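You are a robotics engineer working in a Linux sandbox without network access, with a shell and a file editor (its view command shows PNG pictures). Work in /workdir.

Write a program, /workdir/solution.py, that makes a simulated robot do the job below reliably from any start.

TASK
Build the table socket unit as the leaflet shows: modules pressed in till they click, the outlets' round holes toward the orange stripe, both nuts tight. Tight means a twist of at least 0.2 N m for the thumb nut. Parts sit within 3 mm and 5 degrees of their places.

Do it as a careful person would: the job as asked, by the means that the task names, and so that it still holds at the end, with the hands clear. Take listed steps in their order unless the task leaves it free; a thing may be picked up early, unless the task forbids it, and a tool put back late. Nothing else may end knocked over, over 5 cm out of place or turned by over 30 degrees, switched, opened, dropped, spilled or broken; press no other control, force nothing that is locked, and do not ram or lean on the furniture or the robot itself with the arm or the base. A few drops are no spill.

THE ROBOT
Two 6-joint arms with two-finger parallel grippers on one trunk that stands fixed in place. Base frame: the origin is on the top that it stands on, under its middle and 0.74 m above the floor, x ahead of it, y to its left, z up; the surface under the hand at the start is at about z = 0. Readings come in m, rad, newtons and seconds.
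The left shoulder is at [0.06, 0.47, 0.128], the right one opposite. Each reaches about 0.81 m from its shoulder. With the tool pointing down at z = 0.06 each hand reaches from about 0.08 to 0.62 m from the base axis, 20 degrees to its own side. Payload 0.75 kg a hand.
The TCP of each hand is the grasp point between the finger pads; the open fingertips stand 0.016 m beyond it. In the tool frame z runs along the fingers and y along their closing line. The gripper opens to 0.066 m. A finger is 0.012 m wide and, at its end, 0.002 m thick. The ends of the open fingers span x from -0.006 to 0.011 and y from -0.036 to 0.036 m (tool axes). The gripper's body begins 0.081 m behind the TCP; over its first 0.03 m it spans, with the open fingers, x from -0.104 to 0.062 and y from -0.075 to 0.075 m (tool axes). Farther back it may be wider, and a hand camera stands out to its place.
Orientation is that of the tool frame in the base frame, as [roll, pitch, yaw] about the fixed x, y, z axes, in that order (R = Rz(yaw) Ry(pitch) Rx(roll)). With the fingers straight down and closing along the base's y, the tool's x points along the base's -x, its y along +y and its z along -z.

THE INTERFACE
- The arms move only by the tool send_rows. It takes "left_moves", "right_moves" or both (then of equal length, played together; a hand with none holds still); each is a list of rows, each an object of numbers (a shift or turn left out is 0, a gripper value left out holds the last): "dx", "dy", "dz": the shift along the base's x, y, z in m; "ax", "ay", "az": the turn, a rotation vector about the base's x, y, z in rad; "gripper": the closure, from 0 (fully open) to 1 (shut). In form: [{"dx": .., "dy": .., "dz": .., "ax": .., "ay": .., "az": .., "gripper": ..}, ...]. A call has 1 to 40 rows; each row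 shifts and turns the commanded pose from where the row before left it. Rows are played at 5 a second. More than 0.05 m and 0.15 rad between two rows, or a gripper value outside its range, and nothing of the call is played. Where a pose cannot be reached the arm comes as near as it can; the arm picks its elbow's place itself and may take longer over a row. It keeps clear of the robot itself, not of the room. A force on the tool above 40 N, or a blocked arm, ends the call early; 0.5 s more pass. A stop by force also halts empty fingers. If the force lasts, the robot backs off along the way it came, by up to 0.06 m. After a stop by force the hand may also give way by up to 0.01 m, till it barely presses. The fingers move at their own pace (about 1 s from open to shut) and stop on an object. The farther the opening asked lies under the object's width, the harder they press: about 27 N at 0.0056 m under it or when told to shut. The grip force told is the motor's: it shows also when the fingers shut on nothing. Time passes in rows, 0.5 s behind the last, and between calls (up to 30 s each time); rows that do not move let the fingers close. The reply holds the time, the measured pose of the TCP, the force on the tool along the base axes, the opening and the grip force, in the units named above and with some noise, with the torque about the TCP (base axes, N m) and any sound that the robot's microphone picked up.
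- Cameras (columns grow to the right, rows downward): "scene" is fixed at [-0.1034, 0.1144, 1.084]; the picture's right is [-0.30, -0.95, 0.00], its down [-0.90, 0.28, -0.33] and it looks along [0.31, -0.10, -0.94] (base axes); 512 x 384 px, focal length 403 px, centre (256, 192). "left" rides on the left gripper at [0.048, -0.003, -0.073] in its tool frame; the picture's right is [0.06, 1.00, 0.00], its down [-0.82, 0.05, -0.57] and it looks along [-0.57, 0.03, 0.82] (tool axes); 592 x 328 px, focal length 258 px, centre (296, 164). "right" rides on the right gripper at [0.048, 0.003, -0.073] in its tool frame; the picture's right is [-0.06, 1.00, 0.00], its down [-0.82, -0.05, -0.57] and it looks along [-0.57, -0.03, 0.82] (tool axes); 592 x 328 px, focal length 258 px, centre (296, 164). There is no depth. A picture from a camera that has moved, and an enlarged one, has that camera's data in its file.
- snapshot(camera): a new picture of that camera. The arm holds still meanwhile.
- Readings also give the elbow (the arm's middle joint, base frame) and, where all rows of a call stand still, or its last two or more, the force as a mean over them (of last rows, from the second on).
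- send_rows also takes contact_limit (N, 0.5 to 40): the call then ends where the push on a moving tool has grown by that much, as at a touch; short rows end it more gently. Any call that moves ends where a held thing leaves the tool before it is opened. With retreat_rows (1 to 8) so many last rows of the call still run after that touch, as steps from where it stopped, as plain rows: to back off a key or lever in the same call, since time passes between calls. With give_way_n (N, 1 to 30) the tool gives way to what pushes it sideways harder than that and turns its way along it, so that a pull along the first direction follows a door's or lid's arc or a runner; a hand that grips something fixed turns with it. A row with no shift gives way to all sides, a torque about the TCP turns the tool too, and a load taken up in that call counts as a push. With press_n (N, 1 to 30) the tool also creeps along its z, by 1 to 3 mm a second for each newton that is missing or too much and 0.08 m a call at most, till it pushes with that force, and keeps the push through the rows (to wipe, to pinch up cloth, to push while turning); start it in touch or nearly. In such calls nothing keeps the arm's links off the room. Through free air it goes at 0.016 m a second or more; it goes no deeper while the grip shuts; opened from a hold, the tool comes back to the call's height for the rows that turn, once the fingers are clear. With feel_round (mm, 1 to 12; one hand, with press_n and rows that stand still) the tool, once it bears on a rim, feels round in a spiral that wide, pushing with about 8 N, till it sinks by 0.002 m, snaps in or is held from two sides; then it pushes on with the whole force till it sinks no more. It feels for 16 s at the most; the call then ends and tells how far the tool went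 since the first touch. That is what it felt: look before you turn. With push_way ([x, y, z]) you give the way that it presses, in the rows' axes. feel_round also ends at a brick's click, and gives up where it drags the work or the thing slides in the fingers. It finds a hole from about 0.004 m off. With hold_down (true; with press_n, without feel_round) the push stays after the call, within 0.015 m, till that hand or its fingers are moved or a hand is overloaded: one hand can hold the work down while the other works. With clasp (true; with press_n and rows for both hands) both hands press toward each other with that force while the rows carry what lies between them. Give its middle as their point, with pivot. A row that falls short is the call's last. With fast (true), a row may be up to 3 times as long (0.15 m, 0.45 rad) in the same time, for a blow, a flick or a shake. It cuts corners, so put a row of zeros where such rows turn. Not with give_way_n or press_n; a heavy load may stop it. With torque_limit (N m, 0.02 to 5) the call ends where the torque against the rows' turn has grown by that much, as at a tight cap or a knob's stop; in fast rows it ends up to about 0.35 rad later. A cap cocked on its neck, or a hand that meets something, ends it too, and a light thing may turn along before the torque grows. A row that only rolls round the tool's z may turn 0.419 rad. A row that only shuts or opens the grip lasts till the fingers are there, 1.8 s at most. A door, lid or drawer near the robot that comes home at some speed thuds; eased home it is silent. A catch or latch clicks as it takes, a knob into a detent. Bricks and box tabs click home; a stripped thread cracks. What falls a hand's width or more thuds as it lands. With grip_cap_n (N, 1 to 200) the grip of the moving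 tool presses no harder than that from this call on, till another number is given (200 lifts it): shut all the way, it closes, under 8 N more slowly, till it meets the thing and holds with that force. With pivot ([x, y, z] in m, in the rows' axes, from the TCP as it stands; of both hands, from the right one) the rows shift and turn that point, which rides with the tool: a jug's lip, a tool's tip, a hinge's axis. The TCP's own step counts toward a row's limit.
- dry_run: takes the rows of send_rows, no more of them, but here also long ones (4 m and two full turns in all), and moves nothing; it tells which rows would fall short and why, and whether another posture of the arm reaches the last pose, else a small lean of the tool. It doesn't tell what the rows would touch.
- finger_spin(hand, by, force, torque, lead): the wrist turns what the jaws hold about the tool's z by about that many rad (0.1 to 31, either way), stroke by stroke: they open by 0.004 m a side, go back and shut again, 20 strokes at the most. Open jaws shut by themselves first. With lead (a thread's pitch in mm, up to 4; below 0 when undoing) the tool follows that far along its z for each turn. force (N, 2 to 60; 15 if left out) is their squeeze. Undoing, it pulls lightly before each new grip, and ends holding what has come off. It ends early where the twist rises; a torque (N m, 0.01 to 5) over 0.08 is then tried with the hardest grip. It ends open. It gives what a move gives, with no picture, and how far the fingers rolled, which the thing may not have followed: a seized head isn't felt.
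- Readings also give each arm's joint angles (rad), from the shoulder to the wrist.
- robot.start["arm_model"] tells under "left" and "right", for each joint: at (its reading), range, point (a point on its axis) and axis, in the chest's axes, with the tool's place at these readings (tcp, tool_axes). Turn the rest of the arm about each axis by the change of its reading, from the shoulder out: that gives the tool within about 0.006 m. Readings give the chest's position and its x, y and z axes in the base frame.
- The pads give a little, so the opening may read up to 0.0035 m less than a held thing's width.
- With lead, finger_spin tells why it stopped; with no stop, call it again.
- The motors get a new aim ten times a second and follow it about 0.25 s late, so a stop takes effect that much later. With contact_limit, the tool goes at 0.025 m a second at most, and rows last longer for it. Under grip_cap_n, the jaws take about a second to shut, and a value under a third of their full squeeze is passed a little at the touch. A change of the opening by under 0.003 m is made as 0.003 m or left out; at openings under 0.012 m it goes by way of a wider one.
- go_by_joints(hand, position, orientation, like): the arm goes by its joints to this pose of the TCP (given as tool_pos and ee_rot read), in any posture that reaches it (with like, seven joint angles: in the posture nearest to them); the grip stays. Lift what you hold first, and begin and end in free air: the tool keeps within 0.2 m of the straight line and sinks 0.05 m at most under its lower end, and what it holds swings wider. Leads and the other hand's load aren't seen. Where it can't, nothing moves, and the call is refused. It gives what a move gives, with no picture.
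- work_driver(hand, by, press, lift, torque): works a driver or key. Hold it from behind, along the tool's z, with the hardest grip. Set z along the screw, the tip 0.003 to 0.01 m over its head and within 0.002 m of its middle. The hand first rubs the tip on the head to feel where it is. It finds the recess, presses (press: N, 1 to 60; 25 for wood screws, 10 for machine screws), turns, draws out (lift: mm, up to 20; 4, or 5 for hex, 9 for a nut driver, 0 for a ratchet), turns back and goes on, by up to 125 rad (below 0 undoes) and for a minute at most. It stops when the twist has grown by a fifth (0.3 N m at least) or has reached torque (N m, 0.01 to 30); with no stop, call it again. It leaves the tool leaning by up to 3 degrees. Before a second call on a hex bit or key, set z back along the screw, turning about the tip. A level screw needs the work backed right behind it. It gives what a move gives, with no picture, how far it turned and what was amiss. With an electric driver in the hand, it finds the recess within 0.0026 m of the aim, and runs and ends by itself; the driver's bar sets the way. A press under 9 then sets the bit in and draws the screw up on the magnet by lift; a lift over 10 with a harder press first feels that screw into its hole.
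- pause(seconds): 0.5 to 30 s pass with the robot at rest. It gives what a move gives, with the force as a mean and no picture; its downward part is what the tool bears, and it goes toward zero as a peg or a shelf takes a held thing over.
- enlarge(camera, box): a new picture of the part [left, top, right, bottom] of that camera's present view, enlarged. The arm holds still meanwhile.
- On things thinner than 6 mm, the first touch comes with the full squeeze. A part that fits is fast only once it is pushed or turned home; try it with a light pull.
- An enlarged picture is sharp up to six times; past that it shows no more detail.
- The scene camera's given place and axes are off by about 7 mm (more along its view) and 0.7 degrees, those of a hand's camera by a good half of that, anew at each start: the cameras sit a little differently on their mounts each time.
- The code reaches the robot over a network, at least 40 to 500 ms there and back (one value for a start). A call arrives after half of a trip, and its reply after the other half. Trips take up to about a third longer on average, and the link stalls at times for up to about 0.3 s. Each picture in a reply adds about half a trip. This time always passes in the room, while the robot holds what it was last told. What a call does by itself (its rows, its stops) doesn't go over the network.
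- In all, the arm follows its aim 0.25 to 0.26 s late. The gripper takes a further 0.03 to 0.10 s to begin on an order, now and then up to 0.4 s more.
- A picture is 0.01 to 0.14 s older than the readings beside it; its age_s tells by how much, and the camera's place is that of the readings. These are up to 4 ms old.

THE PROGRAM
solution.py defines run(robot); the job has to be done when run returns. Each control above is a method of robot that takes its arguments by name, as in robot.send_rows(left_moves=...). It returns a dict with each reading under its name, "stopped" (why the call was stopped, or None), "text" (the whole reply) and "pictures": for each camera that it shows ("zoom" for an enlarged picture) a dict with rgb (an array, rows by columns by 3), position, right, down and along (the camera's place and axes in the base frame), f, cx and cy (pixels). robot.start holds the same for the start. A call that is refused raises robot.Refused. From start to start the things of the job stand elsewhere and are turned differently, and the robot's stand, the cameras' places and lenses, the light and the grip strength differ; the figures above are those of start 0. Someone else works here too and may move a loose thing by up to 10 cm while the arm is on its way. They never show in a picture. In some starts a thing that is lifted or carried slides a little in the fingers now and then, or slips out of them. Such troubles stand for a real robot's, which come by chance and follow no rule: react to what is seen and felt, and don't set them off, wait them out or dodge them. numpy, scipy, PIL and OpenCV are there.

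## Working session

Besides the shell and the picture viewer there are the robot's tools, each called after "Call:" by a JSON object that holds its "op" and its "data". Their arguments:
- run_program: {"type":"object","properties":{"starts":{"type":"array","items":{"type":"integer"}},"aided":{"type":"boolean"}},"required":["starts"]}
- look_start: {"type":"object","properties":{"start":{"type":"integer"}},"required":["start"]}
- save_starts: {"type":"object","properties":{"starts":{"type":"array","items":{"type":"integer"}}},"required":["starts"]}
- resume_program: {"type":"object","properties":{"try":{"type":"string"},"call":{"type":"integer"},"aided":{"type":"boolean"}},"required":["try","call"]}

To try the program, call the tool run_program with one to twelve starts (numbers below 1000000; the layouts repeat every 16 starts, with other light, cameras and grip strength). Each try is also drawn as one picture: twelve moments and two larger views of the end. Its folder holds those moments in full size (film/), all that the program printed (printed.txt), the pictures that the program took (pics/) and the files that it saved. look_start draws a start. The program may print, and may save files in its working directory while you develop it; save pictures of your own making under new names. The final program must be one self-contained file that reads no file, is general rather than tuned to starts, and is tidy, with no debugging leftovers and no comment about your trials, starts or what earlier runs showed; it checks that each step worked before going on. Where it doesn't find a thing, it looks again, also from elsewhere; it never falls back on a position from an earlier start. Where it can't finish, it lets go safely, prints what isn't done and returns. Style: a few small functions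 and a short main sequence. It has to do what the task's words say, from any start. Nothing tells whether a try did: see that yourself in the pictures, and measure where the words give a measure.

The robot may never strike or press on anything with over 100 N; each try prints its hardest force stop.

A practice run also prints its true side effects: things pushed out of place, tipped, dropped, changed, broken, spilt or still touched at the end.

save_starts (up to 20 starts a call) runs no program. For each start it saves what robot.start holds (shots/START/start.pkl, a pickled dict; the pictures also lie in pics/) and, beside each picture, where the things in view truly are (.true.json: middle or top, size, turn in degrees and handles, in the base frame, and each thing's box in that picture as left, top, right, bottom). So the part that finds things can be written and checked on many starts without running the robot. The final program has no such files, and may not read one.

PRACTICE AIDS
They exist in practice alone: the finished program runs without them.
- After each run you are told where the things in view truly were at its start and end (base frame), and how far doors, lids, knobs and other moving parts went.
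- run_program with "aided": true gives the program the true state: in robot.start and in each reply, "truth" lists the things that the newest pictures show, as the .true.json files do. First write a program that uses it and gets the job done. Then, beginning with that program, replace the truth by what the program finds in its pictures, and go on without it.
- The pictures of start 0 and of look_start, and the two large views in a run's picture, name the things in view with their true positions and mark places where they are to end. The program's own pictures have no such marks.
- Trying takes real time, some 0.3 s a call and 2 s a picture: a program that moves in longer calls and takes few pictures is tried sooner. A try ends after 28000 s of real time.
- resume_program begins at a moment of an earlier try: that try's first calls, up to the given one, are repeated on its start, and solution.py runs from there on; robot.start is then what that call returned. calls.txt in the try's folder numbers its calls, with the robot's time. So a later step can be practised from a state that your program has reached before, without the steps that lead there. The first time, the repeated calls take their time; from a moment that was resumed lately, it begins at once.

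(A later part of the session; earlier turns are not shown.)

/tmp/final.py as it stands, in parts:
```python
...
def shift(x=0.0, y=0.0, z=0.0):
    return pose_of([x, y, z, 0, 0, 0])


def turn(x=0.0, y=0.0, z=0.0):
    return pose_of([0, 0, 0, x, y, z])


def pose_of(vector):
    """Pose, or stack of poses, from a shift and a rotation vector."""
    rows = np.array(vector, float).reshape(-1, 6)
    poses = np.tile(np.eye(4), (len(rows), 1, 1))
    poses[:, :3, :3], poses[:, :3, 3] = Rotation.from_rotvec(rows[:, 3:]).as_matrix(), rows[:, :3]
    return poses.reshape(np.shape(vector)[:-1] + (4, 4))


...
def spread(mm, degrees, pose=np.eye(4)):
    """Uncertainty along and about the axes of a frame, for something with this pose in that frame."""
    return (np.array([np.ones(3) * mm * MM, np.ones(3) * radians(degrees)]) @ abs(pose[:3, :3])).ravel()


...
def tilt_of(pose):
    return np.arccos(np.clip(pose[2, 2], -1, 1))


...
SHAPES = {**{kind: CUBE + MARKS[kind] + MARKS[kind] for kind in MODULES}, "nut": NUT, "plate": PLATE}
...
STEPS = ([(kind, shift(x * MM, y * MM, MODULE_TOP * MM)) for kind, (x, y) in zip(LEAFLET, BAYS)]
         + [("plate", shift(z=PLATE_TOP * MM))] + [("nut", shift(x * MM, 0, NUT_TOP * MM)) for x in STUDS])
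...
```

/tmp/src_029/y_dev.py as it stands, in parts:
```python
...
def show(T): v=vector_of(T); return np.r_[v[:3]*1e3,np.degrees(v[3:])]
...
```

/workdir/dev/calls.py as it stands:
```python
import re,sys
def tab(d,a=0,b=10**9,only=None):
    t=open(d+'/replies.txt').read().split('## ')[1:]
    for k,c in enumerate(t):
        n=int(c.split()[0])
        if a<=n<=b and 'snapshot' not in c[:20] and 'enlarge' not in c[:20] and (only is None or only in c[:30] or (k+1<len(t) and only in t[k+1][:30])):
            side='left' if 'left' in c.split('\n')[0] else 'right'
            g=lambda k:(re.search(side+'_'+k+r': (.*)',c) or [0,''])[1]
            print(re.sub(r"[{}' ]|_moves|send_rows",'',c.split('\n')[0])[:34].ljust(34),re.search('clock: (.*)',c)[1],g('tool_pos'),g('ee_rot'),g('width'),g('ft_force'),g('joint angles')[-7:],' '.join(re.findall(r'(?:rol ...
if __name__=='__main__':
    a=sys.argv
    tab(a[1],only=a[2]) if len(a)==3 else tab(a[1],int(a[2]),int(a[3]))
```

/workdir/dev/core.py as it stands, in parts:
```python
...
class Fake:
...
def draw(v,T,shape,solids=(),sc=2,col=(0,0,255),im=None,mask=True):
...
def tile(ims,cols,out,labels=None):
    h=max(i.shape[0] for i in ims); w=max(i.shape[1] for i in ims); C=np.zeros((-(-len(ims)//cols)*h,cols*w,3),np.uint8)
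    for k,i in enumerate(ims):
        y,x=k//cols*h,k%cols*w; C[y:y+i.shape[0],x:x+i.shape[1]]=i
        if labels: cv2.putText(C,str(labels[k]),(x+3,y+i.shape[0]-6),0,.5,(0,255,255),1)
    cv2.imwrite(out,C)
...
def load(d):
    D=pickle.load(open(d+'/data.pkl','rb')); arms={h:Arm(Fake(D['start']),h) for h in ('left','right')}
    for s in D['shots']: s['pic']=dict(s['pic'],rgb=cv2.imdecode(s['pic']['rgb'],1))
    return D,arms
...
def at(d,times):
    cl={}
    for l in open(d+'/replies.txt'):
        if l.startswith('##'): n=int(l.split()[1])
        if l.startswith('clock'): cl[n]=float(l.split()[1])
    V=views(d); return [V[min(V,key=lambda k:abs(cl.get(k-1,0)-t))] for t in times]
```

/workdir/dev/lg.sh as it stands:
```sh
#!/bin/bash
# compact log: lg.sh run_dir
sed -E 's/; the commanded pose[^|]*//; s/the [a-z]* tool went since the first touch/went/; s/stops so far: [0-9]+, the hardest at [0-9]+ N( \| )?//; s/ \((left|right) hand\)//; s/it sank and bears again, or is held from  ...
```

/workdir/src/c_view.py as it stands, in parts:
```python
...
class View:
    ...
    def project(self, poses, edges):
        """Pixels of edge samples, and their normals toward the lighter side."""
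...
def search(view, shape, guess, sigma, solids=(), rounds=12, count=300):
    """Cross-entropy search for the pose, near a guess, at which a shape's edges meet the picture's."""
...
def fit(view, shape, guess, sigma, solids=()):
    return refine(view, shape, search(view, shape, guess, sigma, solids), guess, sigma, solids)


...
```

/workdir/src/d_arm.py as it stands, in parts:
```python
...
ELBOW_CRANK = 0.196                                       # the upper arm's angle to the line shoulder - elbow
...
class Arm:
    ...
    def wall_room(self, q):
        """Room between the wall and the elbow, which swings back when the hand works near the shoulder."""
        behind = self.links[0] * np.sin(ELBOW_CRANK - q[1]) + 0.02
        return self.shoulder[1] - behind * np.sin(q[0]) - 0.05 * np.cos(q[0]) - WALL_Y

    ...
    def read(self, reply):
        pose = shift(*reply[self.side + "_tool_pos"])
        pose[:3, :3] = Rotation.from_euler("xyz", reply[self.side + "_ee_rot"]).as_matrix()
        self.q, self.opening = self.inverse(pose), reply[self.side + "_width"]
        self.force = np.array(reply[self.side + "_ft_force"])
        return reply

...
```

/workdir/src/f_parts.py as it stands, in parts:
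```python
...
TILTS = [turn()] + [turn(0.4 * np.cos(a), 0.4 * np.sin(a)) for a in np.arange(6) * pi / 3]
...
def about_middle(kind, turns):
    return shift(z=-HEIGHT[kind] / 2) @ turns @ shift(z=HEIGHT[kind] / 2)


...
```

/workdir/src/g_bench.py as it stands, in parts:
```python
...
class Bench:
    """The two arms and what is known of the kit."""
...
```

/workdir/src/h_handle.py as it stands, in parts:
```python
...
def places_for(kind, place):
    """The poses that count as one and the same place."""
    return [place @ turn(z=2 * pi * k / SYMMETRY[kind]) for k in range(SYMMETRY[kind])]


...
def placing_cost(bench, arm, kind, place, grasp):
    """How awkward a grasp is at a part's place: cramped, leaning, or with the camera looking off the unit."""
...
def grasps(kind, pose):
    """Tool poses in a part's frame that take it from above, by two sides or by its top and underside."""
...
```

```bash
cd /workdir && grep -l "leant on" runs/*/replies.txt; for f in $(grep -l "leant on" runs/*/replies.txt); do echo $f; grep "leant on" $f | sort | uniq -c | head -5; done; python dev/calls.py runs/036_start103 465 480; grep -A22 "^## 47[2-7] " runs/036_start103/replies.txt | grep -E "^##|right_(joint|elbow|tool)" | cut -c1-200
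```

```text
runs/036_start103/replies.txt
runs/036_start103/replies.txt
      1 the right upper arm leant on something, up to 55 N
      1 the right upper arm leant on something, up to 56 N
      1 the right upper arm leant on something, up to 58 N
      1 the right upper arm leant on something, up to 8 N
      1 the right upper arm leant on something, up to 9 N
465right:1                         1344.0 [0.2002, -0.2404, 0.1122] [-3.072, 0.103, -2.018] 0.066 [0.7, -0.8, -3.3] -0.016] 
466right:9                         1346.8 [0.2062, -0.1118, 0.108] [-3.082, -0.063, -1.337] 0.066 [0.4, -2.4, 0.2]  -0.55] 
468right:14                        1353.7 [0.2078, -0.2326, 0.1193] [-3.135, -0.038, -2.11] 0.066 [-0.3, 1.0, 2.0] -0.009] 
470right:28                        1364.8 [0.1947, -0.2521, 0.0734] [2.985, -0.244, 1.676] 0.066 [0.9, 2.2, 0.3]  2.445] 
472right:1                         1367.4 [0.1945, -0.2524, 0.0731] [2.985, -0.244, 1.677] 0.066 [1.4, 0.9, -0.1]  2.445] 
473right:3                         1368.9 [0.1947, -0.2534, 0.081] [3.004, -0.217, 1.672] 0.066 [0.5, 0.3, 1.8]  2.454] 
474right:1                         1370.1 [0.1945, -0.2534, 0.0808] [3.004, -0.217, 1.67] 0.066 [-0.3, 1.2, 0.9]  2.454] 
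475right:3                         1372.0 [0.1953, -0.254, 0.0897] [3.03, -0.197, 1.613] 0.066 [0.7, 0.4, 0.3]  2.515] 
476right:1                         1373.1 [0.1963, -0.2523, 0.09] [3.033, -0.209, 1.569] 0.066 [0.7, -0.1, 0.4]  2.559] 
477right:3                         1374.9 [0.1962, -0.2522, 0.1012] [3.051, -0.181, 1.571] 0.066 [0.4, 0.7, -0.6]  2.559] 
478right:29                        1381.7 [0.2081, -0.1111, 0.1095] [-3.052, -0.033, -1.871] 0.066 [0.0, 0.6, 1.7] -0.016] 
480right:8                         1387.4 [0.2038, -0.2349, 0.1115] [3.133, -0.043, -2.103] 0.066 [0.1, 0.4, 1.3] -0.026] 
## 472 send_rows {'right_moves': 1}
right_tool_pos: [0.1945, -0.2524, 0.0731]
right_joint angles: [0.993, -0.365, 0.0, 2.519, 0.047, 0.698, 2.445]
right_elbow: [0.0321, -0.5129, 0.43]
## 473 send_rows {'right_moves': 3}
right_tool_pos: [0.1947, -0.2534, 0.081]
right_joint angles: [0.993, -0.367, 0.0, 2.482, 0.038, 0.77, 2.454]
right_elbow: [0.032, -0.5139, 0.429]
## 474 send_rows {'right_moves': 1}
right_tool_pos: [0.1945, -0.2534, 0.0808]
right_joint angles: [0.993, -0.367, 0.0, 2.484, 0.038, 0.77, 2.454]
right_elbow: [0.032, -0.5139, 0.429]
## 475 send_rows {'right_moves': 3}
right_tool_pos: [0.1953, -0.254, 0.0897]
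right_joint angles: [0.995, -0.367, 0.0, 2.443, 0.03, 0.84, 2.515]
right_elbow: [0.032, -0.5139, 0.429]
## 476 send_rows {'right_moves': 1}
right_tool_pos: [0.1963, -0.2523, 0.09]
right_joint angles: [0.993, -0.367, 0.0, 2.443, 0.03, 0.831, 2.559]
right_elbow: [0.032, -0.5139, 0.429]
## 477 send_rows {'right_moves': 3}
right_tool_pos: [0.1962, -0.2522, 0.1012]
right_joint angles: [0.995, -0.367, 0.0, 2.395, 0.028, 0.913, 2.559]
right_elbow: [0.032, -0.5139, 0.429]
```

```bash
cd /workdir && cat src/y_dev.py && cat > dev/t37.py <<'F'
exec(open('/workdir/dev/core.py').read())
import re,json
for d in sorted(glob.glob('/workdir/runs/036_*'),key=lambda d:int(d.split('start')[1])%16):
    start=pickle.load(open('/workdir/shots/1/start.pkl','rb'))
    st=sorted(glob.glob(d+'/state_*.pkl'))
    S=pickle.load(open(d+'/state_9.pkl','rb'))
    b=Bench(Fake(start)); b.housing=S['housing']; b.board=S['board']
    for a,s in zip(b.arms,S['arms']): a.zero,a.mount,a.leaflet=s
    out=[]
    for kind,place in STEPS:
        c=[min(placing_cost(b,a,kind,same,g) for g in grasps(kind,np.eye(4)) for same in places_for(kind,place)) for a in b.arms]
        out.append('%4.1f/%-4.1f'%tuple(np.minimum(c,99)))
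    wr=[]
    for l in open(d+'/replies.txt'):
        if l.startswith('right_joint'):
            q=np.array(json.loads(l.split(': ')[1])); wr.append(b.arms[1].wall_room([q[0],q[1]+ELBOW_CRANK]))
    print(d[-8:],int(d.split('start')[1])%16,np.round(show(b.housing)[[0,1,5]]),' '.join(out),'wall %.3f'%min(wr), np.round(b.board*1e3))
F
python dev/t37.py
```

```text
import pickle as _pk
np.set_printoptions(precision=2,suppress=True,linewidth=200)
_LOGF=[None]; _CLOCK=[0]; _VIEWS=[]
def show(T): v=vector_of(T); return np.r_[v[:3]*1e3,np.degrees(v[3:])]
def log(*a):
    if _LOGF[0]: print(f'[{_CLOCK[0]:.0f}]',*a,file=_LOGF[0],flush=True)
class Spy:
    def __init__(s,robot):
        s._r=robot; s.start=robot.start; s.Refused=robot.Refused; _LOGF[0]=open('log.txt','w'); s.n=0; s.calls=open('replies.txt','w'); s.truth={}
    def __getattr__(s,name):
        def f(**kw):
            r=getattr(s._r,name)(**kw); s.n+=1; _CLOCK[0]=r.get('clock',_CLOCK[0]); s.last=r
            print('##',s.n,name,{k:(len(v) if 'moves' in k else v) for k,v in kw.items()},file=s.calls)
            print(r['text'],file=s.calls,flush=True)
            extra=[l for l in r['text'].split('\n') if l and not l.startswith(('left_','right_','clock','chest','left joints','right joints'))]
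            if name not in('snapshot','enlarge') and extra: log('  #',s.n,name,' | '.join(extra)[:400])
            return r
        return f
_look=Arm.look
def _spy_look(self,at_fingers=False):
    v=_look(self,at_fingers)
    if _LOGF[0]:
        _VIEWS.append(dict(n=self.robot.n,side=self.side,camera=v.camera,tool=v.tool,opening=self.opening,q=self.q,f=v.focal,png=cv2.imencode('.png',v.rgb)[1]))
        with open('views.pkl','ab') as f: _pk.dump(_VIEWS.pop(),f)
    return v
Arm.look=_spy_look

def dump(bench,tag):
    _pk.dump(dict(arms={a.side:(a.zero,a.mount,a.leaflet,a.lag,a.load) for a in bench.arms},housing=bench.housing,plate=bench.plate,loose=bench.loose,fitted=bench.fitted,board=bench.board,n=bench.robot.n),open(f'state_{tag}.pkl','wb'))
def restore(robot,path):
    S=_pk.load(open(path,'rb')); now=robot.start; robot.start=_pk.load(open('/workdir/shots/1/start.pkl','rb')); bench=Bench(robot)
    reply=robot.pause(seconds=.5)
    for a in bench.arms: a.zero,a.mount,a.leaflet,a.lag,a.load=S['arms'][a.side]; a.read(reply)
    if 'board' not in S: S['board']=np.r_[S['arms']['left'][2]-[.163,0],S['board_top']]
    for k in ('housing','plate','loose','fitted','board'): setattr(bench,k,S[k])
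    return benchTraceback (most recent call last):
  File "/workdir/dev/t37.py", line 8, in <module>
    for a,s in zip(b.arms,S['arms']): a.zero,a.mount,a.leaflet=s
                                      ^^^^^^^^^^^^^^^^^^^^^^^^
ValueError: too many values to unpack (expected 3)
```

```bash
cd /workdir && bash dev/lg.sh runs/036_start102 | sed -n '/===== nut/,$p' | cut -c1-200 | head -90
```

```text
[740] ===== nut 0
[749] part nut [383. 266.11 22.48 -1.92 0.78 177.95] 0.75 True True 0.25
[749] plan nut 0.0
[749] left [ 0. 0. -4. 0. 0. 0.] 0.014 True [383. 266.11 22.48 -1.92 0.78 177.95]
[759] pregrasp [-2.66 -0.36 2.73 -4.53 0.52 1.11] 0.15
[759] TROUBLE the nut is no longer where it was
[759] ===== nut 1
[767] H [-0.66 -0.47 0.07 -0.45 0.2 -0.04] 0.77
[767] seat [ 2.4 -2.54 3.06 -0.09 -1.4 3.62] 0.4
[779] part nut [ 246.41 -279.17 22.88 -3.04 -2.8 178.35] 0.72 True True 0.25
[779] plan nut 0.03
[779] right [ -0. -0. -4. -0. -0. -180.] 0.014 True [ 246.41 -279.17 22.88 -3.04 -2.8 178.35]
[786] pregrasp [-0.37 0.22 1.09 1.69 -0.56 -0.05] 0.82
[794] held [ 0.49 -0.02 0.22 0.23 -0.08 0.26] 0.75 0.0261
[799] held [-0.21 0.02 -0.08 -0.1 -0.16 -0.11] 0.72 0.0261
[799] H [ 0.25 0.63 0.83 -0.27 -0.15 0.05] 0.77
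[799] at [ 1.43 -1.92 48.05 -0.59 0.97 0.27]
[802] held [-0.07 -0.03 -0.08 0.11 0.12 0.28] 0.75 0.0261
[802] H [ 0.48 -0.27 -0.5 0.29 0.06 -0.06] 0.81
[802] at [-1. 1.43 13.33 0.89 1.18 0.43]
[824] # 377 send_rows went: [-0.0006, 0.0007, -0.001]
[826] # 378 send_rows row 3: TOUCH
[826] held [ -0.17 0.09 0.34 -1.06 2.94 -15.95] 0.72 0.0254
[826] H [-0.2 -0.35 0.14 -0.05 -0.17 0.11] 0.8
[826] at [ 0.04 0.23 7.64 -1.09 2.03 -14.6 ]
[891] # 380 finger_spin fingers rolled: 11.711 | strokes: 7
[897] H [-0.2 -0.54 0.13 0.08 0.09 -0.06] 0.82
[897] seat [ 0.1 -0.33 5.5 1.35 -1.5 5.86] 0.71
[964] # 389 finger_spin fingers rolled: 7.522 | strokes: 7
[969] H [ 0.14 -0.39 -0.17 0.16 0. -0.01] 0.83
[969] seat [ 0.06 -0.18 4.11 0.84 -0.97 -1.19] 0.74
[1038] # 398 finger_spin fingers rolled: 7.522 | strokes: 7
[1043] H [-0.15 -0.2 0.1 0.02 -0.03 0.1 ] 0.83
[1043] seat [ 0.01 -0.16 2.57 1.01 -0.75 -10.23] 0.74
[1098] # 407 finger_spin fingers rolled: 0.0 | strokes: 0 | stopped: the grip shut on nothing
[1110] H [ 0.28 -0.25 -0.41 -0.08 0.01 -0. ] 0.85
[1110] seat [ -0.34 -0.11 3.1 0. -0.87 -13.14] 0.71
[1184] # 417 finger_spin fingers rolled: 12.689 | strokes: 7 | stopped: the twist at the wrist rose to the torque asked for
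[1189] H [-2.11 -4.19 -0.33 2.06 0.23 0.57] 0.84
[1189] seat [-0.4 -0.1 1.02 -0.09 -1.04 1.64] 0.71
[1218] twist [0. 0.12 0.2 0.22 0.17 0.21 0.08 0.12 0.04 0.06 0.05 0.18 0.15 0.19 0.25 0.23 0.27 0.3 0.33]
[1225] H [ 0.04 -0.28 0.37 0.05 -0.03 -0.11] 0.84
[1225] seat [-0.35 -0.3 1. 1.22 -0.86 0.95] 0.75
[1225] ===== nut 0
[1234] stripe 0 0 0.83 [179.53 -54.98 43.02 5.08 -4.42 -95.71]
[1245] part nut [ 452.75 232.17 21.35 0.21 -0.8 -158.72] 0.87 True True 0.25
[1252] part nut [ 451.89 232.85 22.34 0.12 -3.82 -159.51] 0.74 True True 0.25
[1252] plan nut 2.0
[1252] left [ 0. 0. -4. 0. 0. 0.] 0.014 False [ 451.89 232.85 22.34 0.12 -3.82 -159.51]
[1260] pregrasp [ 0. 0.31 0.6 -2.09 -0.55 0.79] 0.72
[1267] held [ 0.11 0.07 0.64 -0.18 -0.47 -0.02] 0.78 0.0261
[1267] rest 0.32
[1267] set down [342.76 88.73 27.29 0. 180. 0. ] [342.87 88.8 23.93 -0.18 -0.47 -0.02]
[1285] part nut [ 342.98 88.04 22.79 0.24 -2.42 -165.6 ] 0.76 True True 0.25
[1285] plan nut 2.0
[1285] left [ 0. 0. -4. 0. 0. 0.] 0.014 False [ 342.98 88.04 22.79 0.24 -2.42 -165.6 ]
[1294] pregrasp [ 0.52 0.19 0.76 -1.46 -0.88 0.65] 0.75
[1302] held [-0.26 -0.03 0.86 0.34 -0.56 -0.63] 0.74 0.0261
[1302] rest 0.32
[1302] set down [343.11 88.75 27.1 0. 180. 0. ] [342.85 88.72 23.96 0.34 -0.56 -0.63]
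[1320] part nut [343.38 88.65 22.88 -1.37 1.88 179.07] 0.72 True True 0.25
[1320] plan nut 2.0
[1320] left [ 0. 0. -4. 0. 0. 0.] 0.014 False [343.38 88.65 22.88 -1.37 1.88 179.07]
[1330] pregrasp [-0.46 0.13 0.92 -0.71 -2.62 0.27] 0.78
[1337] held [-0.3 0.08 1.84 -0.12 0.57 0.44] 0.74 0.0261
[1337] rest 0.32
[1337] set down [343.34 88.72 26.11 0. 180. 0. ] [343.03 88.79 23.95 -0.12 0.57 0.44]
[1355] part nut [ 342.65 87.89 23.1 1.78 -1.72 -179.95] 0.73 True True 0.25
[1355] plan nut 2.0
[1355] left [ 0. 0. -4. 0. 0. 0.] 0.014 False [ 342.65 87.89 23.1 1.78 -1.72 -179.95]
[1365] pregrasp [-0.4 0.1 0.96 -0.51 -2.98 0.29] 0.77
[1372] held [-0.52 0.08 -0.07 -0.19 0.76 -0.26] 0.74 0.0261
[1372] rest 0.32
[1372] set down [343.58 88.72 28.06 0. 180. 0. ] [343.06 88.8 23.99 -0.19 0.76 -0.26]
[1390] part nut [342.74 89.53 22.93 -1.57 2.11 179.22] 0.72 True True 0.25
[1390] plan nut 2.0
[1390] left [ 0. 0. -4. 0. 0. 0.] 0.014 False [342.74 89.53 22.93 -1.57 2.11 179.22]
[1400] pregrasp [-0.16 0.21 0.82 -0.86 -2.57 0.38] 0.79
[1408] held [-0.56 -0.01 0.51 0.19 0.72 -0.2 ] 0.73 0.0261
[1408] rest 0.32
[1408] set down [343.62 88.75 27.48 0. 180. 0. ] [343.06 88.74 23.98 0.19 0.72 -0.2 ]
[1426] part nut [343.25 88.74 22.88 -1.05 1.93 179.39] 0.75 True True 0.25
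[1426] plan nut 2.0
[1426] left [ 0. 0. -4. 0. 0. 0.] 0.014 False [343.25 88.74 22.88 -1.05 1.93 179.39]
[1436] pregrasp [-0.19 0.35 1.02 -0.38 -2.45 0.16] 0.78
[1444] held [ 0.72 0.12 -0.47 -0.49 0.03 0.19] 0.75 0.0261
[1444] rest 0.32
[1444] set down [342.23 88.73 28.39 0. 180. 0. ] [342.95 88.85 23.92 -0.49 0.03 0.19]
[1462] part nut [343.54 88.19 23.35 -1.72 1.69 179.88] 0.73 True True 0.25
[1462] plan nut 2.0
```

```bash
cd /workdir && sed -i "s/for a,s in zip(b.arms,S\['arms'\]): a.zero,a.mount,a.leaflet=s/for a in b.arms: a.zero,a.mount,a.leaflet=S['arms'][a.side][:3]/" dev/t37.py && python dev/t37.py; python dev/calls.py runs/036_start102 378 432
```

```text
_start96 0 [217. -28. -90.]  0.0/0.1   0.0/0.0   0.0/0.0   0.3/0.0   0.0/0.1   0.0/0.0   0.0/0.0   0.3/0.0   0.0/0.0   0.0/8.2  11.2/0.0  wall 0.015 [295. -29.   8.]
_start97 1 [261.  23. -90.]  0.0/0.2   0.0/0.0   0.0/0.0   0.1/0.0   0.0/0.3   0.0/0.0   0.0/0.0   0.1/0.0   0.0/0.0   0.0/11.2 11.0/0.0  wall 0.020 [339.  22.   8.]
_start99 3 [191.  15. -83.]  0.0/0.1   0.0/0.0   0.0/0.0   0.1/0.0   0.0/0.1   0.0/0.0   0.0/0.0   0.1/0.0   0.0/0.0   0.0/11.2 11.0/0.0  wall 0.022 [343.  24.   5.]
start101 5 [262.  19. -90.]  0.0/0.1   0.0/0.0   0.0/0.0   0.1/0.0   0.0/0.3   0.0/0.0   0.0/0.0   0.1/0.0   0.0/0.0   0.0/11.2 11.0/0.0  wall 0.032 [340.  22.  10.]
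start102 6 [186. -58. -96.]  0.0/0.1   0.0/0.0   0.1/0.0   0.3/0.0   0.0/0.1   0.0/0.0   0.0/0.0   0.3/0.0   0.0/0.0   0.0/0.0  11.4/0.0  wall 0.020 [333. -91.   6.]
start103 7 [191.  16. -77.]  0.0/0.1   0.0/0.0   0.0/0.0   0.1/0.0   0.0/0.1   0.0/0.0   0.0/0.0   0.1/0.0   0.0/0.0   0.0/11.1 10.9/0.0  wall -0.016 [347.  22.  10.]
start105 9 [262. -79. -90.]  0.0/0.0   0.0/0.0   0.2/0.0   0.3/0.0   0.0/0.1   0.0/0.0   0.1/0.0   0.4/0.0   0.1/0.0   0.0/0.0  11.5/0.0  wall 0.021 [340. -80.   9.]
start107 11 [266. -28. -90.]  0.0/0.1   0.0/0.0   0.1/0.0   0.2/0.0   0.0/0.1   0.0/0.0   0.0/0.0   0.3/0.0   0.0/0.0   0.0/10.9 11.2/0.0  wall 0.018 [343. -27.  13.]
start108 12 [261. -71. -88.]  0.0/0.0   0.0/0.0   0.2/0.0   0.3/0.0   0.0/0.1   0.0/0.0   0.1/0.0   0.4/0.0   0.0/0.0   0.0/0.1  11.5/0.0  wall 0.019 [341. -70.   7.]
start109 13 [191.  96. -78.]  0.0/0.3   0.0/0.1   0.0/0.0   0.1/0.0   0.0/0.3   0.0/0.1   0.0/0.0   0.1/0.0   0.0/0.0   0.0/11.6  0.0/0.0  wall 0.027 [342.  24.   6.]
start110 14 [231.  36. 105.]  0.1/0.0   0.0/0.0   0.0/0.0   0.0/0.0   0.1/0.0   0.0/0.0   0.0/0.0   0.0/0.2   0.0/0.0  10.9/0.0   0.0/11.2 wall 0.016 [339.  19.   8.]
start111 15 [ 194.   39. -131.]  0.0/0.1   0.0/0.0   0.0/0.0   0.0/0.0   0.0/0.1   0.0/0.0   0.0/0.0   0.1/0.1   0.0/0.0   0.0/11.1  0.3/0.3  wall 0.031 [332.  26.   9.]
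378right:8,contact_limit:0.5       825.5 [0.1999, 0.0682, 0.0851] [3.079, -0.021, 1.97] 0.0254 [-1.0, -1.2, -0.2]  2.505] 
380finger_spinhand:right,by:20.0,l 891.0 [0.1997, 0.0681, 0.0776] [3.088, -0.035, 1.679] 0.0398 [-0.3, 2.0, 0.2] 5, 2.8] 11.711 7
381right:1                         892.0 [0.1997, 0.0681, 0.0777] [3.089, -0.034, 1.677] 0.0499 [0.0, 1.2, -0.2] 5, 2.8] 
382right:5                         893.6 [0.1992, 0.0674, 0.1082] [3.089, -0.031, 1.674] 0.0499 [0.7, 0.0, -2.3]  2.801] 
383right:1                         894.7 [0.1995, 0.069, 0.1111] [3.084, -0.042, 1.675] 0.0659 [0.8, 6.8, 1.3] 1, 2.8] 
384right:7                         896.7 [0.1977, 0.0676, 0.1215] [3.095, -0.009, 1.953] 0.0659 [1.3, 4.8, 1.5]  2.519] 
386right:1                         900.0 [0.198, 0.0669, 0.115] [3.094, -0.004, 1.953] 0.0347 [2.2, 7.2, 0.9] , 2.52] 
387right:2                         901.0 [0.1986, 0.0683, 0.1046] [3.089, -0.009, 1.955] 0.0347 [2.0, 6.6, 0.2] , 2.52] 
388right:4                         902.5 [0.1981, 0.0684, 0.0813] [3.084, -0.009, 1.956] 0.0347 [0.1, 1.7, 0.9]  2.524] 
389finger_spinhand:right,by:31.0,l 964.0 [0.199, 0.0696, 0.086] [3.089, -0.005, 1.82] 0.041 [1.0, 5.4, 0.3]  2.658] 7.522 7
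390right:1                         965.0 [0.1986, 0.069, 0.0876] [3.091, -0.003, 1.817] 0.0488 [-1.2, -5.1, -2.0]  2.662] 
391right:5                         966.7 [0.199, 0.0701, 0.1182] [3.089, -0.007, 1.815] 0.0488 [-0.5, -0.1, 0.2]  2.658] 
392right:1                         967.7 [0.1988, 0.0698, 0.1182] [3.091, -0.005, 1.815] 0.0659 [-1.8, -5.4, -1.1]  2.658] 
393right:3                         969.0 [0.1967, 0.0678, 0.1175] [3.088, -0.01, 1.956] 0.0659 [0.6, 1.5, -0.5]  2.519] 
395right:1                         972.2 [0.1969, 0.068, 0.1165] [3.086, -0.011, 1.957] 0.0347 [1.6, 7.5, 0.4] , 2.52] 
396right:2                         973.2 [0.1974, 0.0674, 0.1018] [3.082, -0.004, 1.957] 0.0347 [0.0, 1.7, 0.7]  2.524] 
397right:4                         974.6 [0.1979, 0.0685, 0.0841] [3.079, -0.011, 1.953] 0.0347 [-0.2, 0.3, 0.5]  2.529] 
398finger_spinhand:right,by:29.634 1038.3 [0.1984, 0.0686, 0.0858] [3.095, -0.007, 1.822] 0.0413 [0.3, 1.1, -0.1]  2.656] 7.522 7
399right:1                         1039.3 [0.1981, 0.069, 0.0843] [3.095, -0.009, 1.822] 0.0491 [0.6, 1.7, 1.0]  2.655] 
400right:5                         1040.9 [0.1966, 0.0685, 0.1157] [3.094, -0.006, 1.82] 0.0491 [0.3, 0.6, -1.0]  2.656] 
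401right:1                         1042.1 [0.1969, 0.0681, 0.1163] [3.093, -0.005, 1.822] 0.0659 [-0.5, 0.7, -1.1]  2.653] 
402right:3                         1043.4 [0.1968, 0.0683, 0.1137] [3.086, -0.007, 1.953] 0.0659 [1.5, 7.2, 0.3]  2.525] 
404right:1                         1046.7 [0.1964, 0.0678, 0.1153] [3.086, -0.007, 1.956] 0.0351 [1.8, 5.4, -0.1]  2.522] 
405right:2                         1047.7 [0.1972, 0.0676, 0.0956] [3.082, -0.003, 1.949] 0.0351 [0.5, 2.0, 0.9]  2.531] 
406right:3                         1049.0 [0.1974, 0.0691, 0.0851] [3.081, -0.01, 1.958] 0.0351 [-0.8, 0.8, 1.6]  2.524] 
407finger_spinhand:right,by:21.903 1097.5 [0.1996, 0.0715, 0.0945] [-3.093, 0.015, -1.171] 0.0 [0.5, 1.3, -0.1] -0.641] 0.0 0 the grip shut on nothing
408right:1                         1098.5 [0.1996, 0.0709, 0.0945] [-3.095, 0.014, -1.171] 0.0082 [-0.5, -3.6, -1.4] -0.641] 
409right:5                         1100.1 [0.1969, 0.0709, 0.1197] [-3.1, 0.016, -1.167] 0.0082 [-0.9, -6.7, -1.5] -0.644] 
410right:1                         1101.6 [0.1972, 0.0712, 0.1198] [-3.098, 0.009, -1.168] 0.0659 [-0.4, -3.3, -0.8] -0.642] 
411right:21                        1106.4 [0.3058, -0.4456, 0.2656] [3.136, -0.211, 3.122] 0.0659 [2.6, 0.4, 1.2]  0.103] 
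412left:17                         1110.5 [0.1945, 0.0543, 0.114] [3.032, 0.039, 1.465] 0.0659 [-0.3, -0.2, 1.8] -0.346] 
414left:1                          1113.8 [0.194, 0.0546, 0.1125] [3.033, 0.035, 1.463] 0.0347 [0.3, 1.3, 1.1] -0.347] 
415left:2                          1114.8 [0.1957, 0.0513, 0.1024] [3.032, 0.045, 1.468] 0.0347 [-0.7, -0.5, 1.1]  -0.34] 
416left:4                          1116.2 [0.1962, 0.0518, 0.0827] [3.031, 0.047, 1.468] 0.0347 [0.5, 0.0, 1.5] -0.335] 
417finger_spinhand:left,by:24.5957 1184.1 [0.1921, 0.0541, 0.0752] [3.014, 0.002, 1.231] 0.0601 [0.0, 0.6, 0.0] -0.548] 12.689 7 the twist at the wrist r
418left:1                          1184.9 [0.1921, 0.054, 0.0752] [3.014, 0.002, 1.231] 0.0659 [-0.1, 1.1, 0.0] -0.548] 
419left:5                          1186.5 [0.1914, 0.0554, 0.1039] [3.021, -0.001, 1.236] 0.0659 [-0.2, 0.3, -1.9] -0.557] 
420left:1                          1187.4 [0.1914, 0.0552, 0.1043] [3.02, -0.001, 1.236] 0.0659 [-0.2, 0.6, -2.1] -0.557] 
421left:6                          1189.2 [0.1948, 0.0503, 0.1196] [3.018, 0.049, 1.463] 0.0659 [0.9, -0.3, 2.6] -0.339] 
423left:1                          1192.5 [0.1955, 0.0508, 0.1189] [3.016, 0.049, 1.471] 0.0351 [0.1, -0.8, 0.4]  -0.33] 
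424left:3                          1193.8 [0.1872, 0.0528, 0.1006] [2.993, 0.044, 1.468] 0.0351 [0.4, -1.4, 1.5] -0.286] 
425left:4                          1195.3 [0.1907, 0.0538, 0.0804] [2.997, 0.045, 1.473] 0.0351 [-0.3, -1.7, 1.7] -0.283] 
426left:1                          1196.3 [0.1906, 0.0541, 0.0799] [2.999, 0.045, 1.475] 0.0261 [-0.7, -1.3, 7.0] -0.281] 
427left:3                          1197.5 [0.191, 0.0541, 0.0799] [3.0, 0.047, 1.471] 0.0261 [-0.1, -1.9, 7.1]  -0.29] 
428left:3                          1198.8 [0.191, 0.0542, 0.0799] [2.998, 0.051, 1.466] 0.0261 [-0.3, -1.3, 5.0] -0.293] 
429left:3                          1200.0 [0.1912, 0.0544, 0.0798] [2.997, 0.047, 1.447] 0.0261 [0.4, -3.1, 6.0] -0.312] 
430left:3                          1201.2 [0.1916, 0.0546, 0.0797] [3.0, 0.044, 1.422] 0.0261 [-0.5, 0.2, 3.0] -0.344] 
431left:3                          1202.5 [0.1917, 0.0546, 0.0797] [2.998, 0.04, 1.402] 0.0261 [-1.0, -0.8, 4.3] -0.363] 
432left:3                          1203.7 [0.1917, 0.0548, 0.0797] [3.0, 0.038, 1.379] 0.0257 [0.6, -1.7, 3.0] -0.389] 
```

```bash
cd /workdir && cat src/f_parts.py && cat > /tmp/v.py <<'F'
exec(open('/workdir/dev/core.py').read())
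d='/workdir/runs/036_start103'
V=at(d,[1332,1339,1354,1387])
P=[[207.06,-231.22,29.61,9.41,-23.67,62.98],[209.09,-228.56,25.6,4.23,3.82,-174.46],[207.59,-231.08,29.68,6.14,-22.67,92.88],[209.09,-228.56,25.6,4.23,3.82,-174.46]]
ims=[]
for v,p in zip(V,P):
    T=pose_of(np.r_[np.array(p[:3])*1e-3,radians(p[3:])])
    im=draw(v,T,SHAPES['nut'],sc=4)
    c=v.project(T,np.zeros((1,2,3)))[0][0] if 0 else None
    q=inv(v.camera)@T[:,3]; u=(q[:2]/q[2]*v.focal+[296,164])*4
    x,y=int(np.clip(u[0]-250,0,592*4-500)),int(np.clip(u[1]-250,0,328*4-500))
    ims.append(im[y:y+500,x:x+500])
tile(ims,4,'/tmp/a.png')
F
python /tmp/v.py
```

```text
# ---------------------------------------------------------------- finding the small parts

HUES = {"fuse": (356, 19), "video": (57, 19), "network": (152, 38), "charger": (217, 19), "audio": (254, 29)}
TOP_HEIGHT = {**dict.fromkeys(MODULES, 0.045), "nut": 0.027}
FACES = pose_of(np.c_[np.zeros((24, 3)), Rotation.create_group("O").as_rotvec()])     # the ways to lay a cube down
TILTS = [turn()] + [turn(0.4 * np.cos(a), 0.4 * np.sin(a)) for a in np.arange(6) * pi / 3]
LIES = [turn(), turn(y=pi), turn(y=pi / 2), turn(y=pi / 2) @ turn(z=pi / 4)]          # the last: wedged in a bay
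MAP_X, MAP_Y = np.mgrid[0.04:0.57:0.002, -0.56:0.56:0.002]


def disc(radius):
    return cv2.getStructuringElement(cv2.MORPH_ELLIPSE, (2 * radius + 1,) * 2)


def coloured(rgb, kind):
    """Which pixels have the hue of a kind of module, or are as grey as an outlet or a nut."""
    hue, saturation, value = cv2.split(cv2.cvtColor(rgb, cv2.COLOR_RGB2HSV))
    if kind not in HUES:
        return saturation < (0.6 if kind == "nut" else 0.35)
    return (abs((hue - HUES[kind][0] + 180) % 360 - 180) < HUES[kind][1]) & (saturation > 0.37) & (value > 50)


def spots(view, kind):
    """Places in a view that look like a kind of part, the likeliest first."""
    points = np.dstack([MAP_X, MAP_Y, np.full_like(MAP_X, TOP_HEIGHT[kind] - 0.006)])
    pixels = np.float32(view.pixels(points))
    free = view.free[view.index(pixels)] > 0
    top_view = cv2.remap(view.smooth, pixels[..., 0], pixels[..., 1], cv2.INTER_LINEAR)
    right, light, value = free & coloured(top_view, kind), top_view.min(2) * free, top_view.max(2) * free
    if kind == "nut":
        dark = value < 0.5 * cv2.morphologyEx(value, cv2.MORPH_CLOSE, disc(13))
        likeness = cv2.blur(np.float32(right & dark), (11, 11))
    elif kind == "outlet":
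        holes = free & (light < 0.65 * cv2.morphologyEx(light, cv2.MORPH_CLOSE, disc(4)))
        stands_out = light > 1.1 * cv2.morphologyEx(np.where(free, light, 255), cv2.MORPH_OPEN, disc(18))
        white = cv2.blur(np.float32(right & (light > 0.7 * np.percentile(light[free], 80))), (17, 17))
        likeness = white * cv2.blur(np.float32(6 * holes + 0.5 * stands_out), (15, 15)).clip(0, 1)
    else:
        likeness = cv2.blur(np.float32(right), (21, 21))
    likeness = cv2.GaussianBlur(likeness, (0, 0), 3)
    peaks = (likeness == cv2.dilate(likeness, disc(12))) & (likeness > 0.25)
    return [np.r_[point[:2], TOP_HEIGHT[kind]] for point in points[peaks][np.argsort(-likeness[peaks])]]


def about_middle(kind, turns):
    return shift(z=-HEIGHT[kind] / 2) @ turns @ shift(z=HEIGHT[kind] / 2)


def middle_of(kind, pose):
    return (pose @ shift(z=-HEIGHT[kind] / 2))[:3, 3]


def upright(pose):
    return pose[2, 2] > 0.7


def half_height(kind, pose):
    """From a part's middle down to its lowest point."""
    return (HEIGHT[kind] * abs(pose[2, 2]) + WIDTH[kind] * norm(pose[2, :2], 2 if kind == "nut" else 1)) / 2


def ring_colours(view, pose, diameter):
    """The colours, in one column, on a circle round a pose's origin."""
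    where = view.index(view.pixels(apply(pose, circle(0, 0, 0, diameter / MM, count=24)[:, :3])))
    return view.smooth[where][(view.free[where] > 0) | (view.free[where].sum() == 0), None]


def colour_fits(view, kind, pose):
    """Whether a part in this pose has its colour: an outlet is the lightest thing around, a nut the darkest."""
    top = shift(*middle_of(kind, pose)) @ shift(z=HEIGHT[kind] / 2)
    inside, outside = (ring_colours(view, top, share * WIDTH[kind]) for share in (0.7, 1.6))
    if kind == "nut":
        return np.median(inside.max(2)) < 0.7 * np.median(outside.max(2))
    white = inside.min(2) > 0.7 * np.percentile(outside.min(2), 90)
    return (coloured(inside, kind) & (white | (kind != "outlet"))).mean() > 0.5


def shape_for(view, kind, pose):
    """What to look for: a part that turns its top away is known by its outline alone."""
    eye = (inv(pose) @ view.camera)[:3, 3]
    return SHAPES[kind] if kind == "plate" or eye[2] > 0.5 * norm(eye) else OUTLINES[kind]


def evidence(view, kind, pose, solids=()):
    """How clearly a module's marks, or the hole under a nut, show where this pose has them; little if hidden."""
    if kind == "nut":
        underside = pose @ shift(z=-HEIGHT[kind])
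        hole, rim = (np.median(ring_colours(view, underside, mm * MM)) for mm in (4, 17))
        return 1 - (hole + 2) / (rim + 2) if (inv(underside) @ view.camera)[2, 3] < 0 else 0.25
    edges = view.visible(pose, Shape([MARKS[kind].edges], CUBE.solids), solids)
    return 1 - view.mismatch(pose, edges, 3) if len(edges) > 8 else 0.3


def right_way(view, kind, pose, solids=()):
    """Of the poses with the same outline, the one with the best evidence; with its score."""
    variants = pose @ about_middle(kind, FACES[abs(FACES[:, 2, 2]) > 0.5])
    fits = [refine(view, shape_for(view, kind, guess), guess, guess, spread(3, 1), solids) for guess in variants]
    return max(fits, key=lambda found: evidence(view, kind, found[0], solids) + found[1] / 2)


def fit_lying(view, kind, guesses, solids=()):
    """The best fit from some guesses. A part is likelier to lie flat than to lean, and likeliest upright."""
    def lean(pose):
        return np.arccos(min(1, abs(pose[2, :3]).max()))

    def rarity(pose):
        fallen = 0.08 * (kind != "nut") + 0.5 * min(lean(pose), 0.1 + abs(pose[2, 2]))
        return 0.15 * lean(pose) if upright(pose) else fallen

    fits = [fit(view, shape_for(view, kind, guess), guess,
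                spread(4, 7 if lean(guess) > 0.1 else [1.2, 1.2, 7], guess), solids) for guess in guesses]
    return right_way(view, kind, max(fits, key=lambda found: found[1] - rarity(found[0]))[0], solids)


def fit_part(view, kind, point, solids=(), fallen=False):
    """The pose and score of a module or nut near a point. A fallen one may lie on any face, and higher up."""
    def best_placing(lie):
        poses = shifts @ lie
        edges = view.visible(poses[len(grid) // 2], shape_for(view, kind, poses[0]))
        cost = view.mismatch(poses, edges[::1 + len(edges) // 80], 0.004 * view.focal / norm(ray))
        return cost.min(), poses[cost.argmin()]

    ray = view.camera[:3, 3] - point
    grid = np.mgrid[-0.012:0.013:0.003, -0.012:0.013:0.003, 0:1].reshape(3, -1).T
    points = np.vstack([point + grid + ray * rise / ray[2] for rise in ((0, 0.017, 0.035, 0.05) if fallen else (0,))])
    shifts, guesses = pose_of(np.c_[points, np.zeros_like(points)]), []
    for tilt, lie in product(TILTS, LIES if fallen else LIES[:1]):
        yaws = np.arange(0, 2 * pi / (SYMMETRY[kind] if abs(lie[2, 2]) > 0.5 else 1), pi / 14)
        placings = [best_placing(tilt @ turn(z=yaw) @ about_middle(kind, lie)) for yaw in yaws]
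        cost, pose = min(placings, key=itemgetter(0))
        guesses.append((cost + 0.2 * tilt_of(tilt), pose))
    guesses.sort(key=itemgetter(0))
    return fit_lying(view, kind, [pose for _, pose in guesses[:14]], solids)
```

View /tmp/a.png

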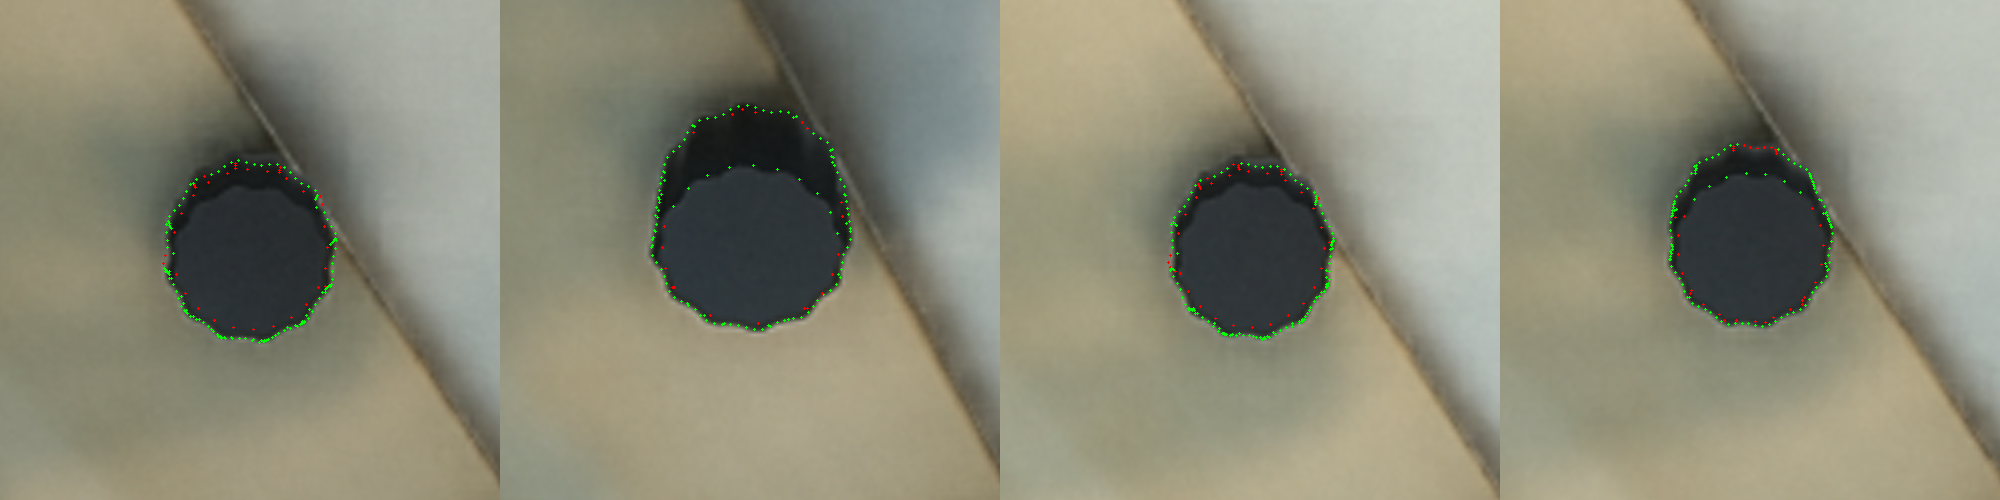

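```bash
cd /workdir && cat > /tmp/v.py <<'F'
exec(open('/workdir/dev/core.py').read())
import re
d='/workdir/runs/036_start103'
V=at(d,[1332,1354,1387])
for v in V:
    T=shift(.209,-.2295,.0256)
    out=[]
    for g in [T@turn(z=a) for a in (0,.15,.3,.45)]+[T@about_middle('nut',t) for t in TILTS[1:]]:
        p,s=fit(v,SHAPES['nut'],g,spread(4,7 if tilt_of(g)>.1 else [1.2,1.2,7],g))
        out.append((round(float(np.degrees(tilt_of(p)))),round(float(s),2)))
    print(out)
F
python /tmp/v.py; grep -h "part nut" runs/036*/log.txt | awk '{print}' | python -c "
import sys,re,numpy as np
from scipy.spatial.transform import Rotation as R
T=[]
for l in sys.stdin:
    v=np.array(re.search(r'nut \[(.*?)\]',l)[1].split(),float); s=float(l.split(']')[2].split()[0])
    if s>.66 and 'True True' in l: T.append(np.degrees(np.arccos(R.from_rotvec(np.radians(v[3:])).as_matrix()[2,2])))
print(np.histogram(T,[0,3,6,10,15,20,30,45,180]))"
```

```text
[(3, 0.72), (4, 0.73), (4, 0.73), (4, 0.73), (24, 0.73), (6, 0.73), (4, 0.73), (4, 0.73), (7, 0.71), (24, 0.73)]
[(3, 0.74), (3, 0.73), (3, 0.73), (3, 0.73), (20, 0.75), (7, 0.65), (4, 0.72), (4, 0.72), (20, 0.72), (21, 0.73)]
[(3, 0.73), (3, 0.73), (4, 0.74), (4, 0.74), (23, 0.74), (5, 0.72), (4, 0.74), (4, 0.75), (6, 0.7), (23, 0.72)]
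(array([134,  29,   4,   2,   5,  20,   2,   0]), array([  0,   3,   6,  10,  15,  20,  30,  45, 180]))
```

```bash
cd /workdir && for n in 97 105 109 110; do echo "--- $n"; bash dev/lg.sh runs/036_start$n | grep -B7 -A7 "TROUBLE" | cut -c1-170; done
```

```text
--- 97
[279] H [ 0.05 0.26 0.09 -0.06 -0. 0.01] 0.91
[279] seat [ 0.16 0.1 -1.99 0.78 -0.6 0.05] 0.9
[279] ===== video 0
[283] part video [277.5 408.86 37.24 -16.27 -12.27 -75.48] 0.89 True True 0.91
[283] plan video 0.01
[283] left [ 3. 0. -3. -0. -0. -180.] 0.014 True [277.5 408.86 37.24 -16.27 -12.27 -75.48]
[293] pregrasp [-5.77 16.96 9.75 5.57 12.73 -9.12] 0.21
[293] TROUBLE the video is no longer where it was
[293] ===== video 1
[301] H [-0.54 -0.01 -0.09 -0.21 -0.11 -0.05] 0.73
[301] seat [ 1.21 0.14 -7.86 -0.02 -0.4 0.03] 0.46
[312] stripe 141.39674 0 0.78 [261.25 22.23 46.71 -0.42 -0.46 -90.04]
[317] part video [353.58 441.62 31.21 -0.26 0.96 -94.71] 0.92 True True 0.83
[323] part video [351.07 441.08 32. 0.46 0.39 -95.06] 0.88 True True 0.92
[323] plan video 0.05
--- 105
[488] H [-0.15 0.05 0.06 -0. -0.07 0.04] 0.85
[488] seat [ 0.01 -0.05 -0.55 1.24 0.35 -0.29] 0.89
[488] ===== outlet 0
[492] part outlet [233.22 181.21 42.72 -0.41 -0. 130.53] 0.93 True True 0.74
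[492] plan outlet 0.01
[492] left [ -0. 3. -3. -0. 0. -90.] 0.014 True [233.22 181.21 42.72 -0.41 -0. 130.53]
[499] pregrasp [ -8.45 -21.33 7.08 4.62 -1.94 0.22] 0.31
[499] TROUBLE the outlet is no longer where it was
[499] ===== outlet 1
[505] H [ 0.6 0.08 -0.13 0.12 -0.09 0.06] 0.83
[505] seat [-4.07 2.35 4.81 0.93 0.4 0.12] 0.37
[514] part outlet [ 323.46 -288.82 44.38 0.4 -0.39 -98.48] 0.91 True True 0.92
[514] plan outlet 0.02
[514] right [ -0. 3. -3. -0. 0. -90.] 0.014 True [ 323.46 -288.82 44.38 0.4 -0.39 -98.48]
[519] pregrasp [ 0.19 0.05 0.15 -0.03 0.42 0.27] 0.93
--
[696] # 315 send_rows went: [0.0001, 0.0, -0.0016] | row 2: SANK
[696] held [ 7.2 -0.04 14.72 0.57 4.46 0.14] 0.59 0.0439
[696] H [-0.42 0.54 0.11 -0.15 0.2 -0.67] 0.5
[696] at [ 7.02 0.34 22.53 0.67 3.79 0.68]
[699] held [15.45 0.54 1.24 0.51 11.54 0.56] 0.89 0.0439
[699] H [-0.07 -0.25 -0.32 0.22 -0.41 0.35] 0.54
[699] at [16.45 -0.53 53.2 -0.04 12.7 -0.18]
[699] TROUBLE the outlet has to be taken anew
[699] ===== outlet 1
[701] rest 0.97
[701] set down [210.29 159.5 42.34 0. 158. 0. ] [237.14 160.17 51.38 0.84 23.35 0.54]
[725] H [-0.26 0.3 -0.82 -0.18 0.4 -0.32] 0.88
[725] seat [ 2.75 0.11 5.72 0.36 -0.24 0.01] 0.32
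[735] part outlet [209.19 158.83 42.93 0.01 -0.22 -0.65] 0.92 True True 0.75
[735] plan outlet 0.37
--- 109
[293] # 71 send_rows row 3: TOUCH
[293] held [-1.15 0. 0.33 0.07 -6.99 0. ] 0.89 0.0442
[293] H [-0.33 0.28 -0.29 0.01 0.13 -0.16] 0.79
[293] at [ 9.11 -0.89 22.78 -0.3 -9.67 -1.97]
[297] held [ 0.03 -0. 0.01 -0.3 0.44 -0.01] 0.87 0.0442
[297] H [ 0.23 0.15 0.22 0.17 -0.05 0.16] 0.84
[297] at [-6.28 1.57 55.99 -0.44 0.43 0.05]
[297] TROUBLE the charger has to be taken anew
[297] ===== charger 1
[298] rest 0.33
[298] set down [ 237.52 -156.26 41.58 -0. -158. -0. ] [ 231.61 -156.17 42.09 0.04 0.45 -179.98]
[320] H [-0.46 0.01 0.42 -0.17 -0.06 -0.14] 0.89
[320] seat [-1.33 -0.01 -8.08 0.28 0.09 0. ] 0.4
[327] part charger [ 230.56 -155.96 42.39 0.56 0.29 -179.58] 0.84 True True 0.84
[327] plan charger 0.41
--
[371] # 106 send_rows row 4: TOUCH
[371] held [ -2.24 -0.04 0.83 0.72 -16.72 -0.01] 0.89 0.0442
[371] H [-0.24 0.38 0.54 0.07 -0.06 0. ] 0.81
[371] at [ -6.62 -0.28 15.9 0.23 -20.58 -1.79]
[374] held [ 0.05 -0. 0.08 -0.09 0.08 0.01] 0.91 0.0442
[374] H [ 1.06 -0.63 -0.74 -0.01 0.27 -0.02] 0.88
[374] at [-41.91 18.16 44.26 -0.16 0.64 0.09]
[374] TROUBLE the charger has to be taken anew
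[374] ===== charger 2
[376] rest 0.29
[376] set down [ 236.14 -156.06 45.21 -0. -172. -0. ] [ 231.27 -155.94 42.57 -1.74 0.7 179.97]
[377] # 111 send_rows right hand out of reach, approached as far as the arm can: row 1 (row 1: joint 3 at its end (1 is at the shoulder); short by 0.028 m and 0.017 rad)
[377] TROUBLE the right arm fell short
[377] ===== charger 3
[378] rest 0.29
[378] set down [ 236.14 -156.06 45.21 -0. -172. -0. ] [ 231.27 -155.94 42.57 -1.74 0.7 179.97]
[400] H [-1.61 0.62 1.04 -0.12 -0.3 -0.05] 0.9
[400] seat [-0.79 -0.1 -7.55 0.8 0.21 -0.03] 0.47
[407] part charger [ 232.58 -155.98 42.44 -0.24 0.06 -179.93] 0.86 True True 0.82
[407] plan charger 0.58
--- 110
[1022] H [ 0.02 0.11 0.39 -0.33 0. 0.11] 0.72
[1022] seat [ -0.31 0.45 0.99 0.05 -1.12 -15.68] 0.78
[1022] ===== nut 0
[1030] part nut [ 228.44 404.72 22.13 -6.15 -35.8 -153.02] 0.8 True True 0.25
[1030] plan nut 1.05
[1030] left [ -0. -0. -4. -0. -0. -150.] 0.014 True [ 228.44 404.72 22.13 -6.15 -35.8 -153.02]
[1037] pregrasp [-2.51 -7.83 1.01 3.53 0.4 -4.18] 0.23
[1037] TROUBLE the nut is no longer where it was
[1037] ===== nut 1
[1045] H [-0.21 -0.15 -0.02 0.51 0.25 -0.1 ] 0.79
[1045] seat [-1.39 3.91 0.35 1.08 -0.08 -0.33] 0.16
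[1055] stripe 0 0 0.8 [232.14 37.56 45.82 -0.72 -0.89 104.83]
[1062] part nut [235.55 459.52 14.91 -2.4 -0.73 179.65] 0.81 True True 0.25
[1069] part nut [235.17 459.4 17.17 1.97 5.09 179.19] 0.68 True True 0.25
[1069] plan nut 0.29
```

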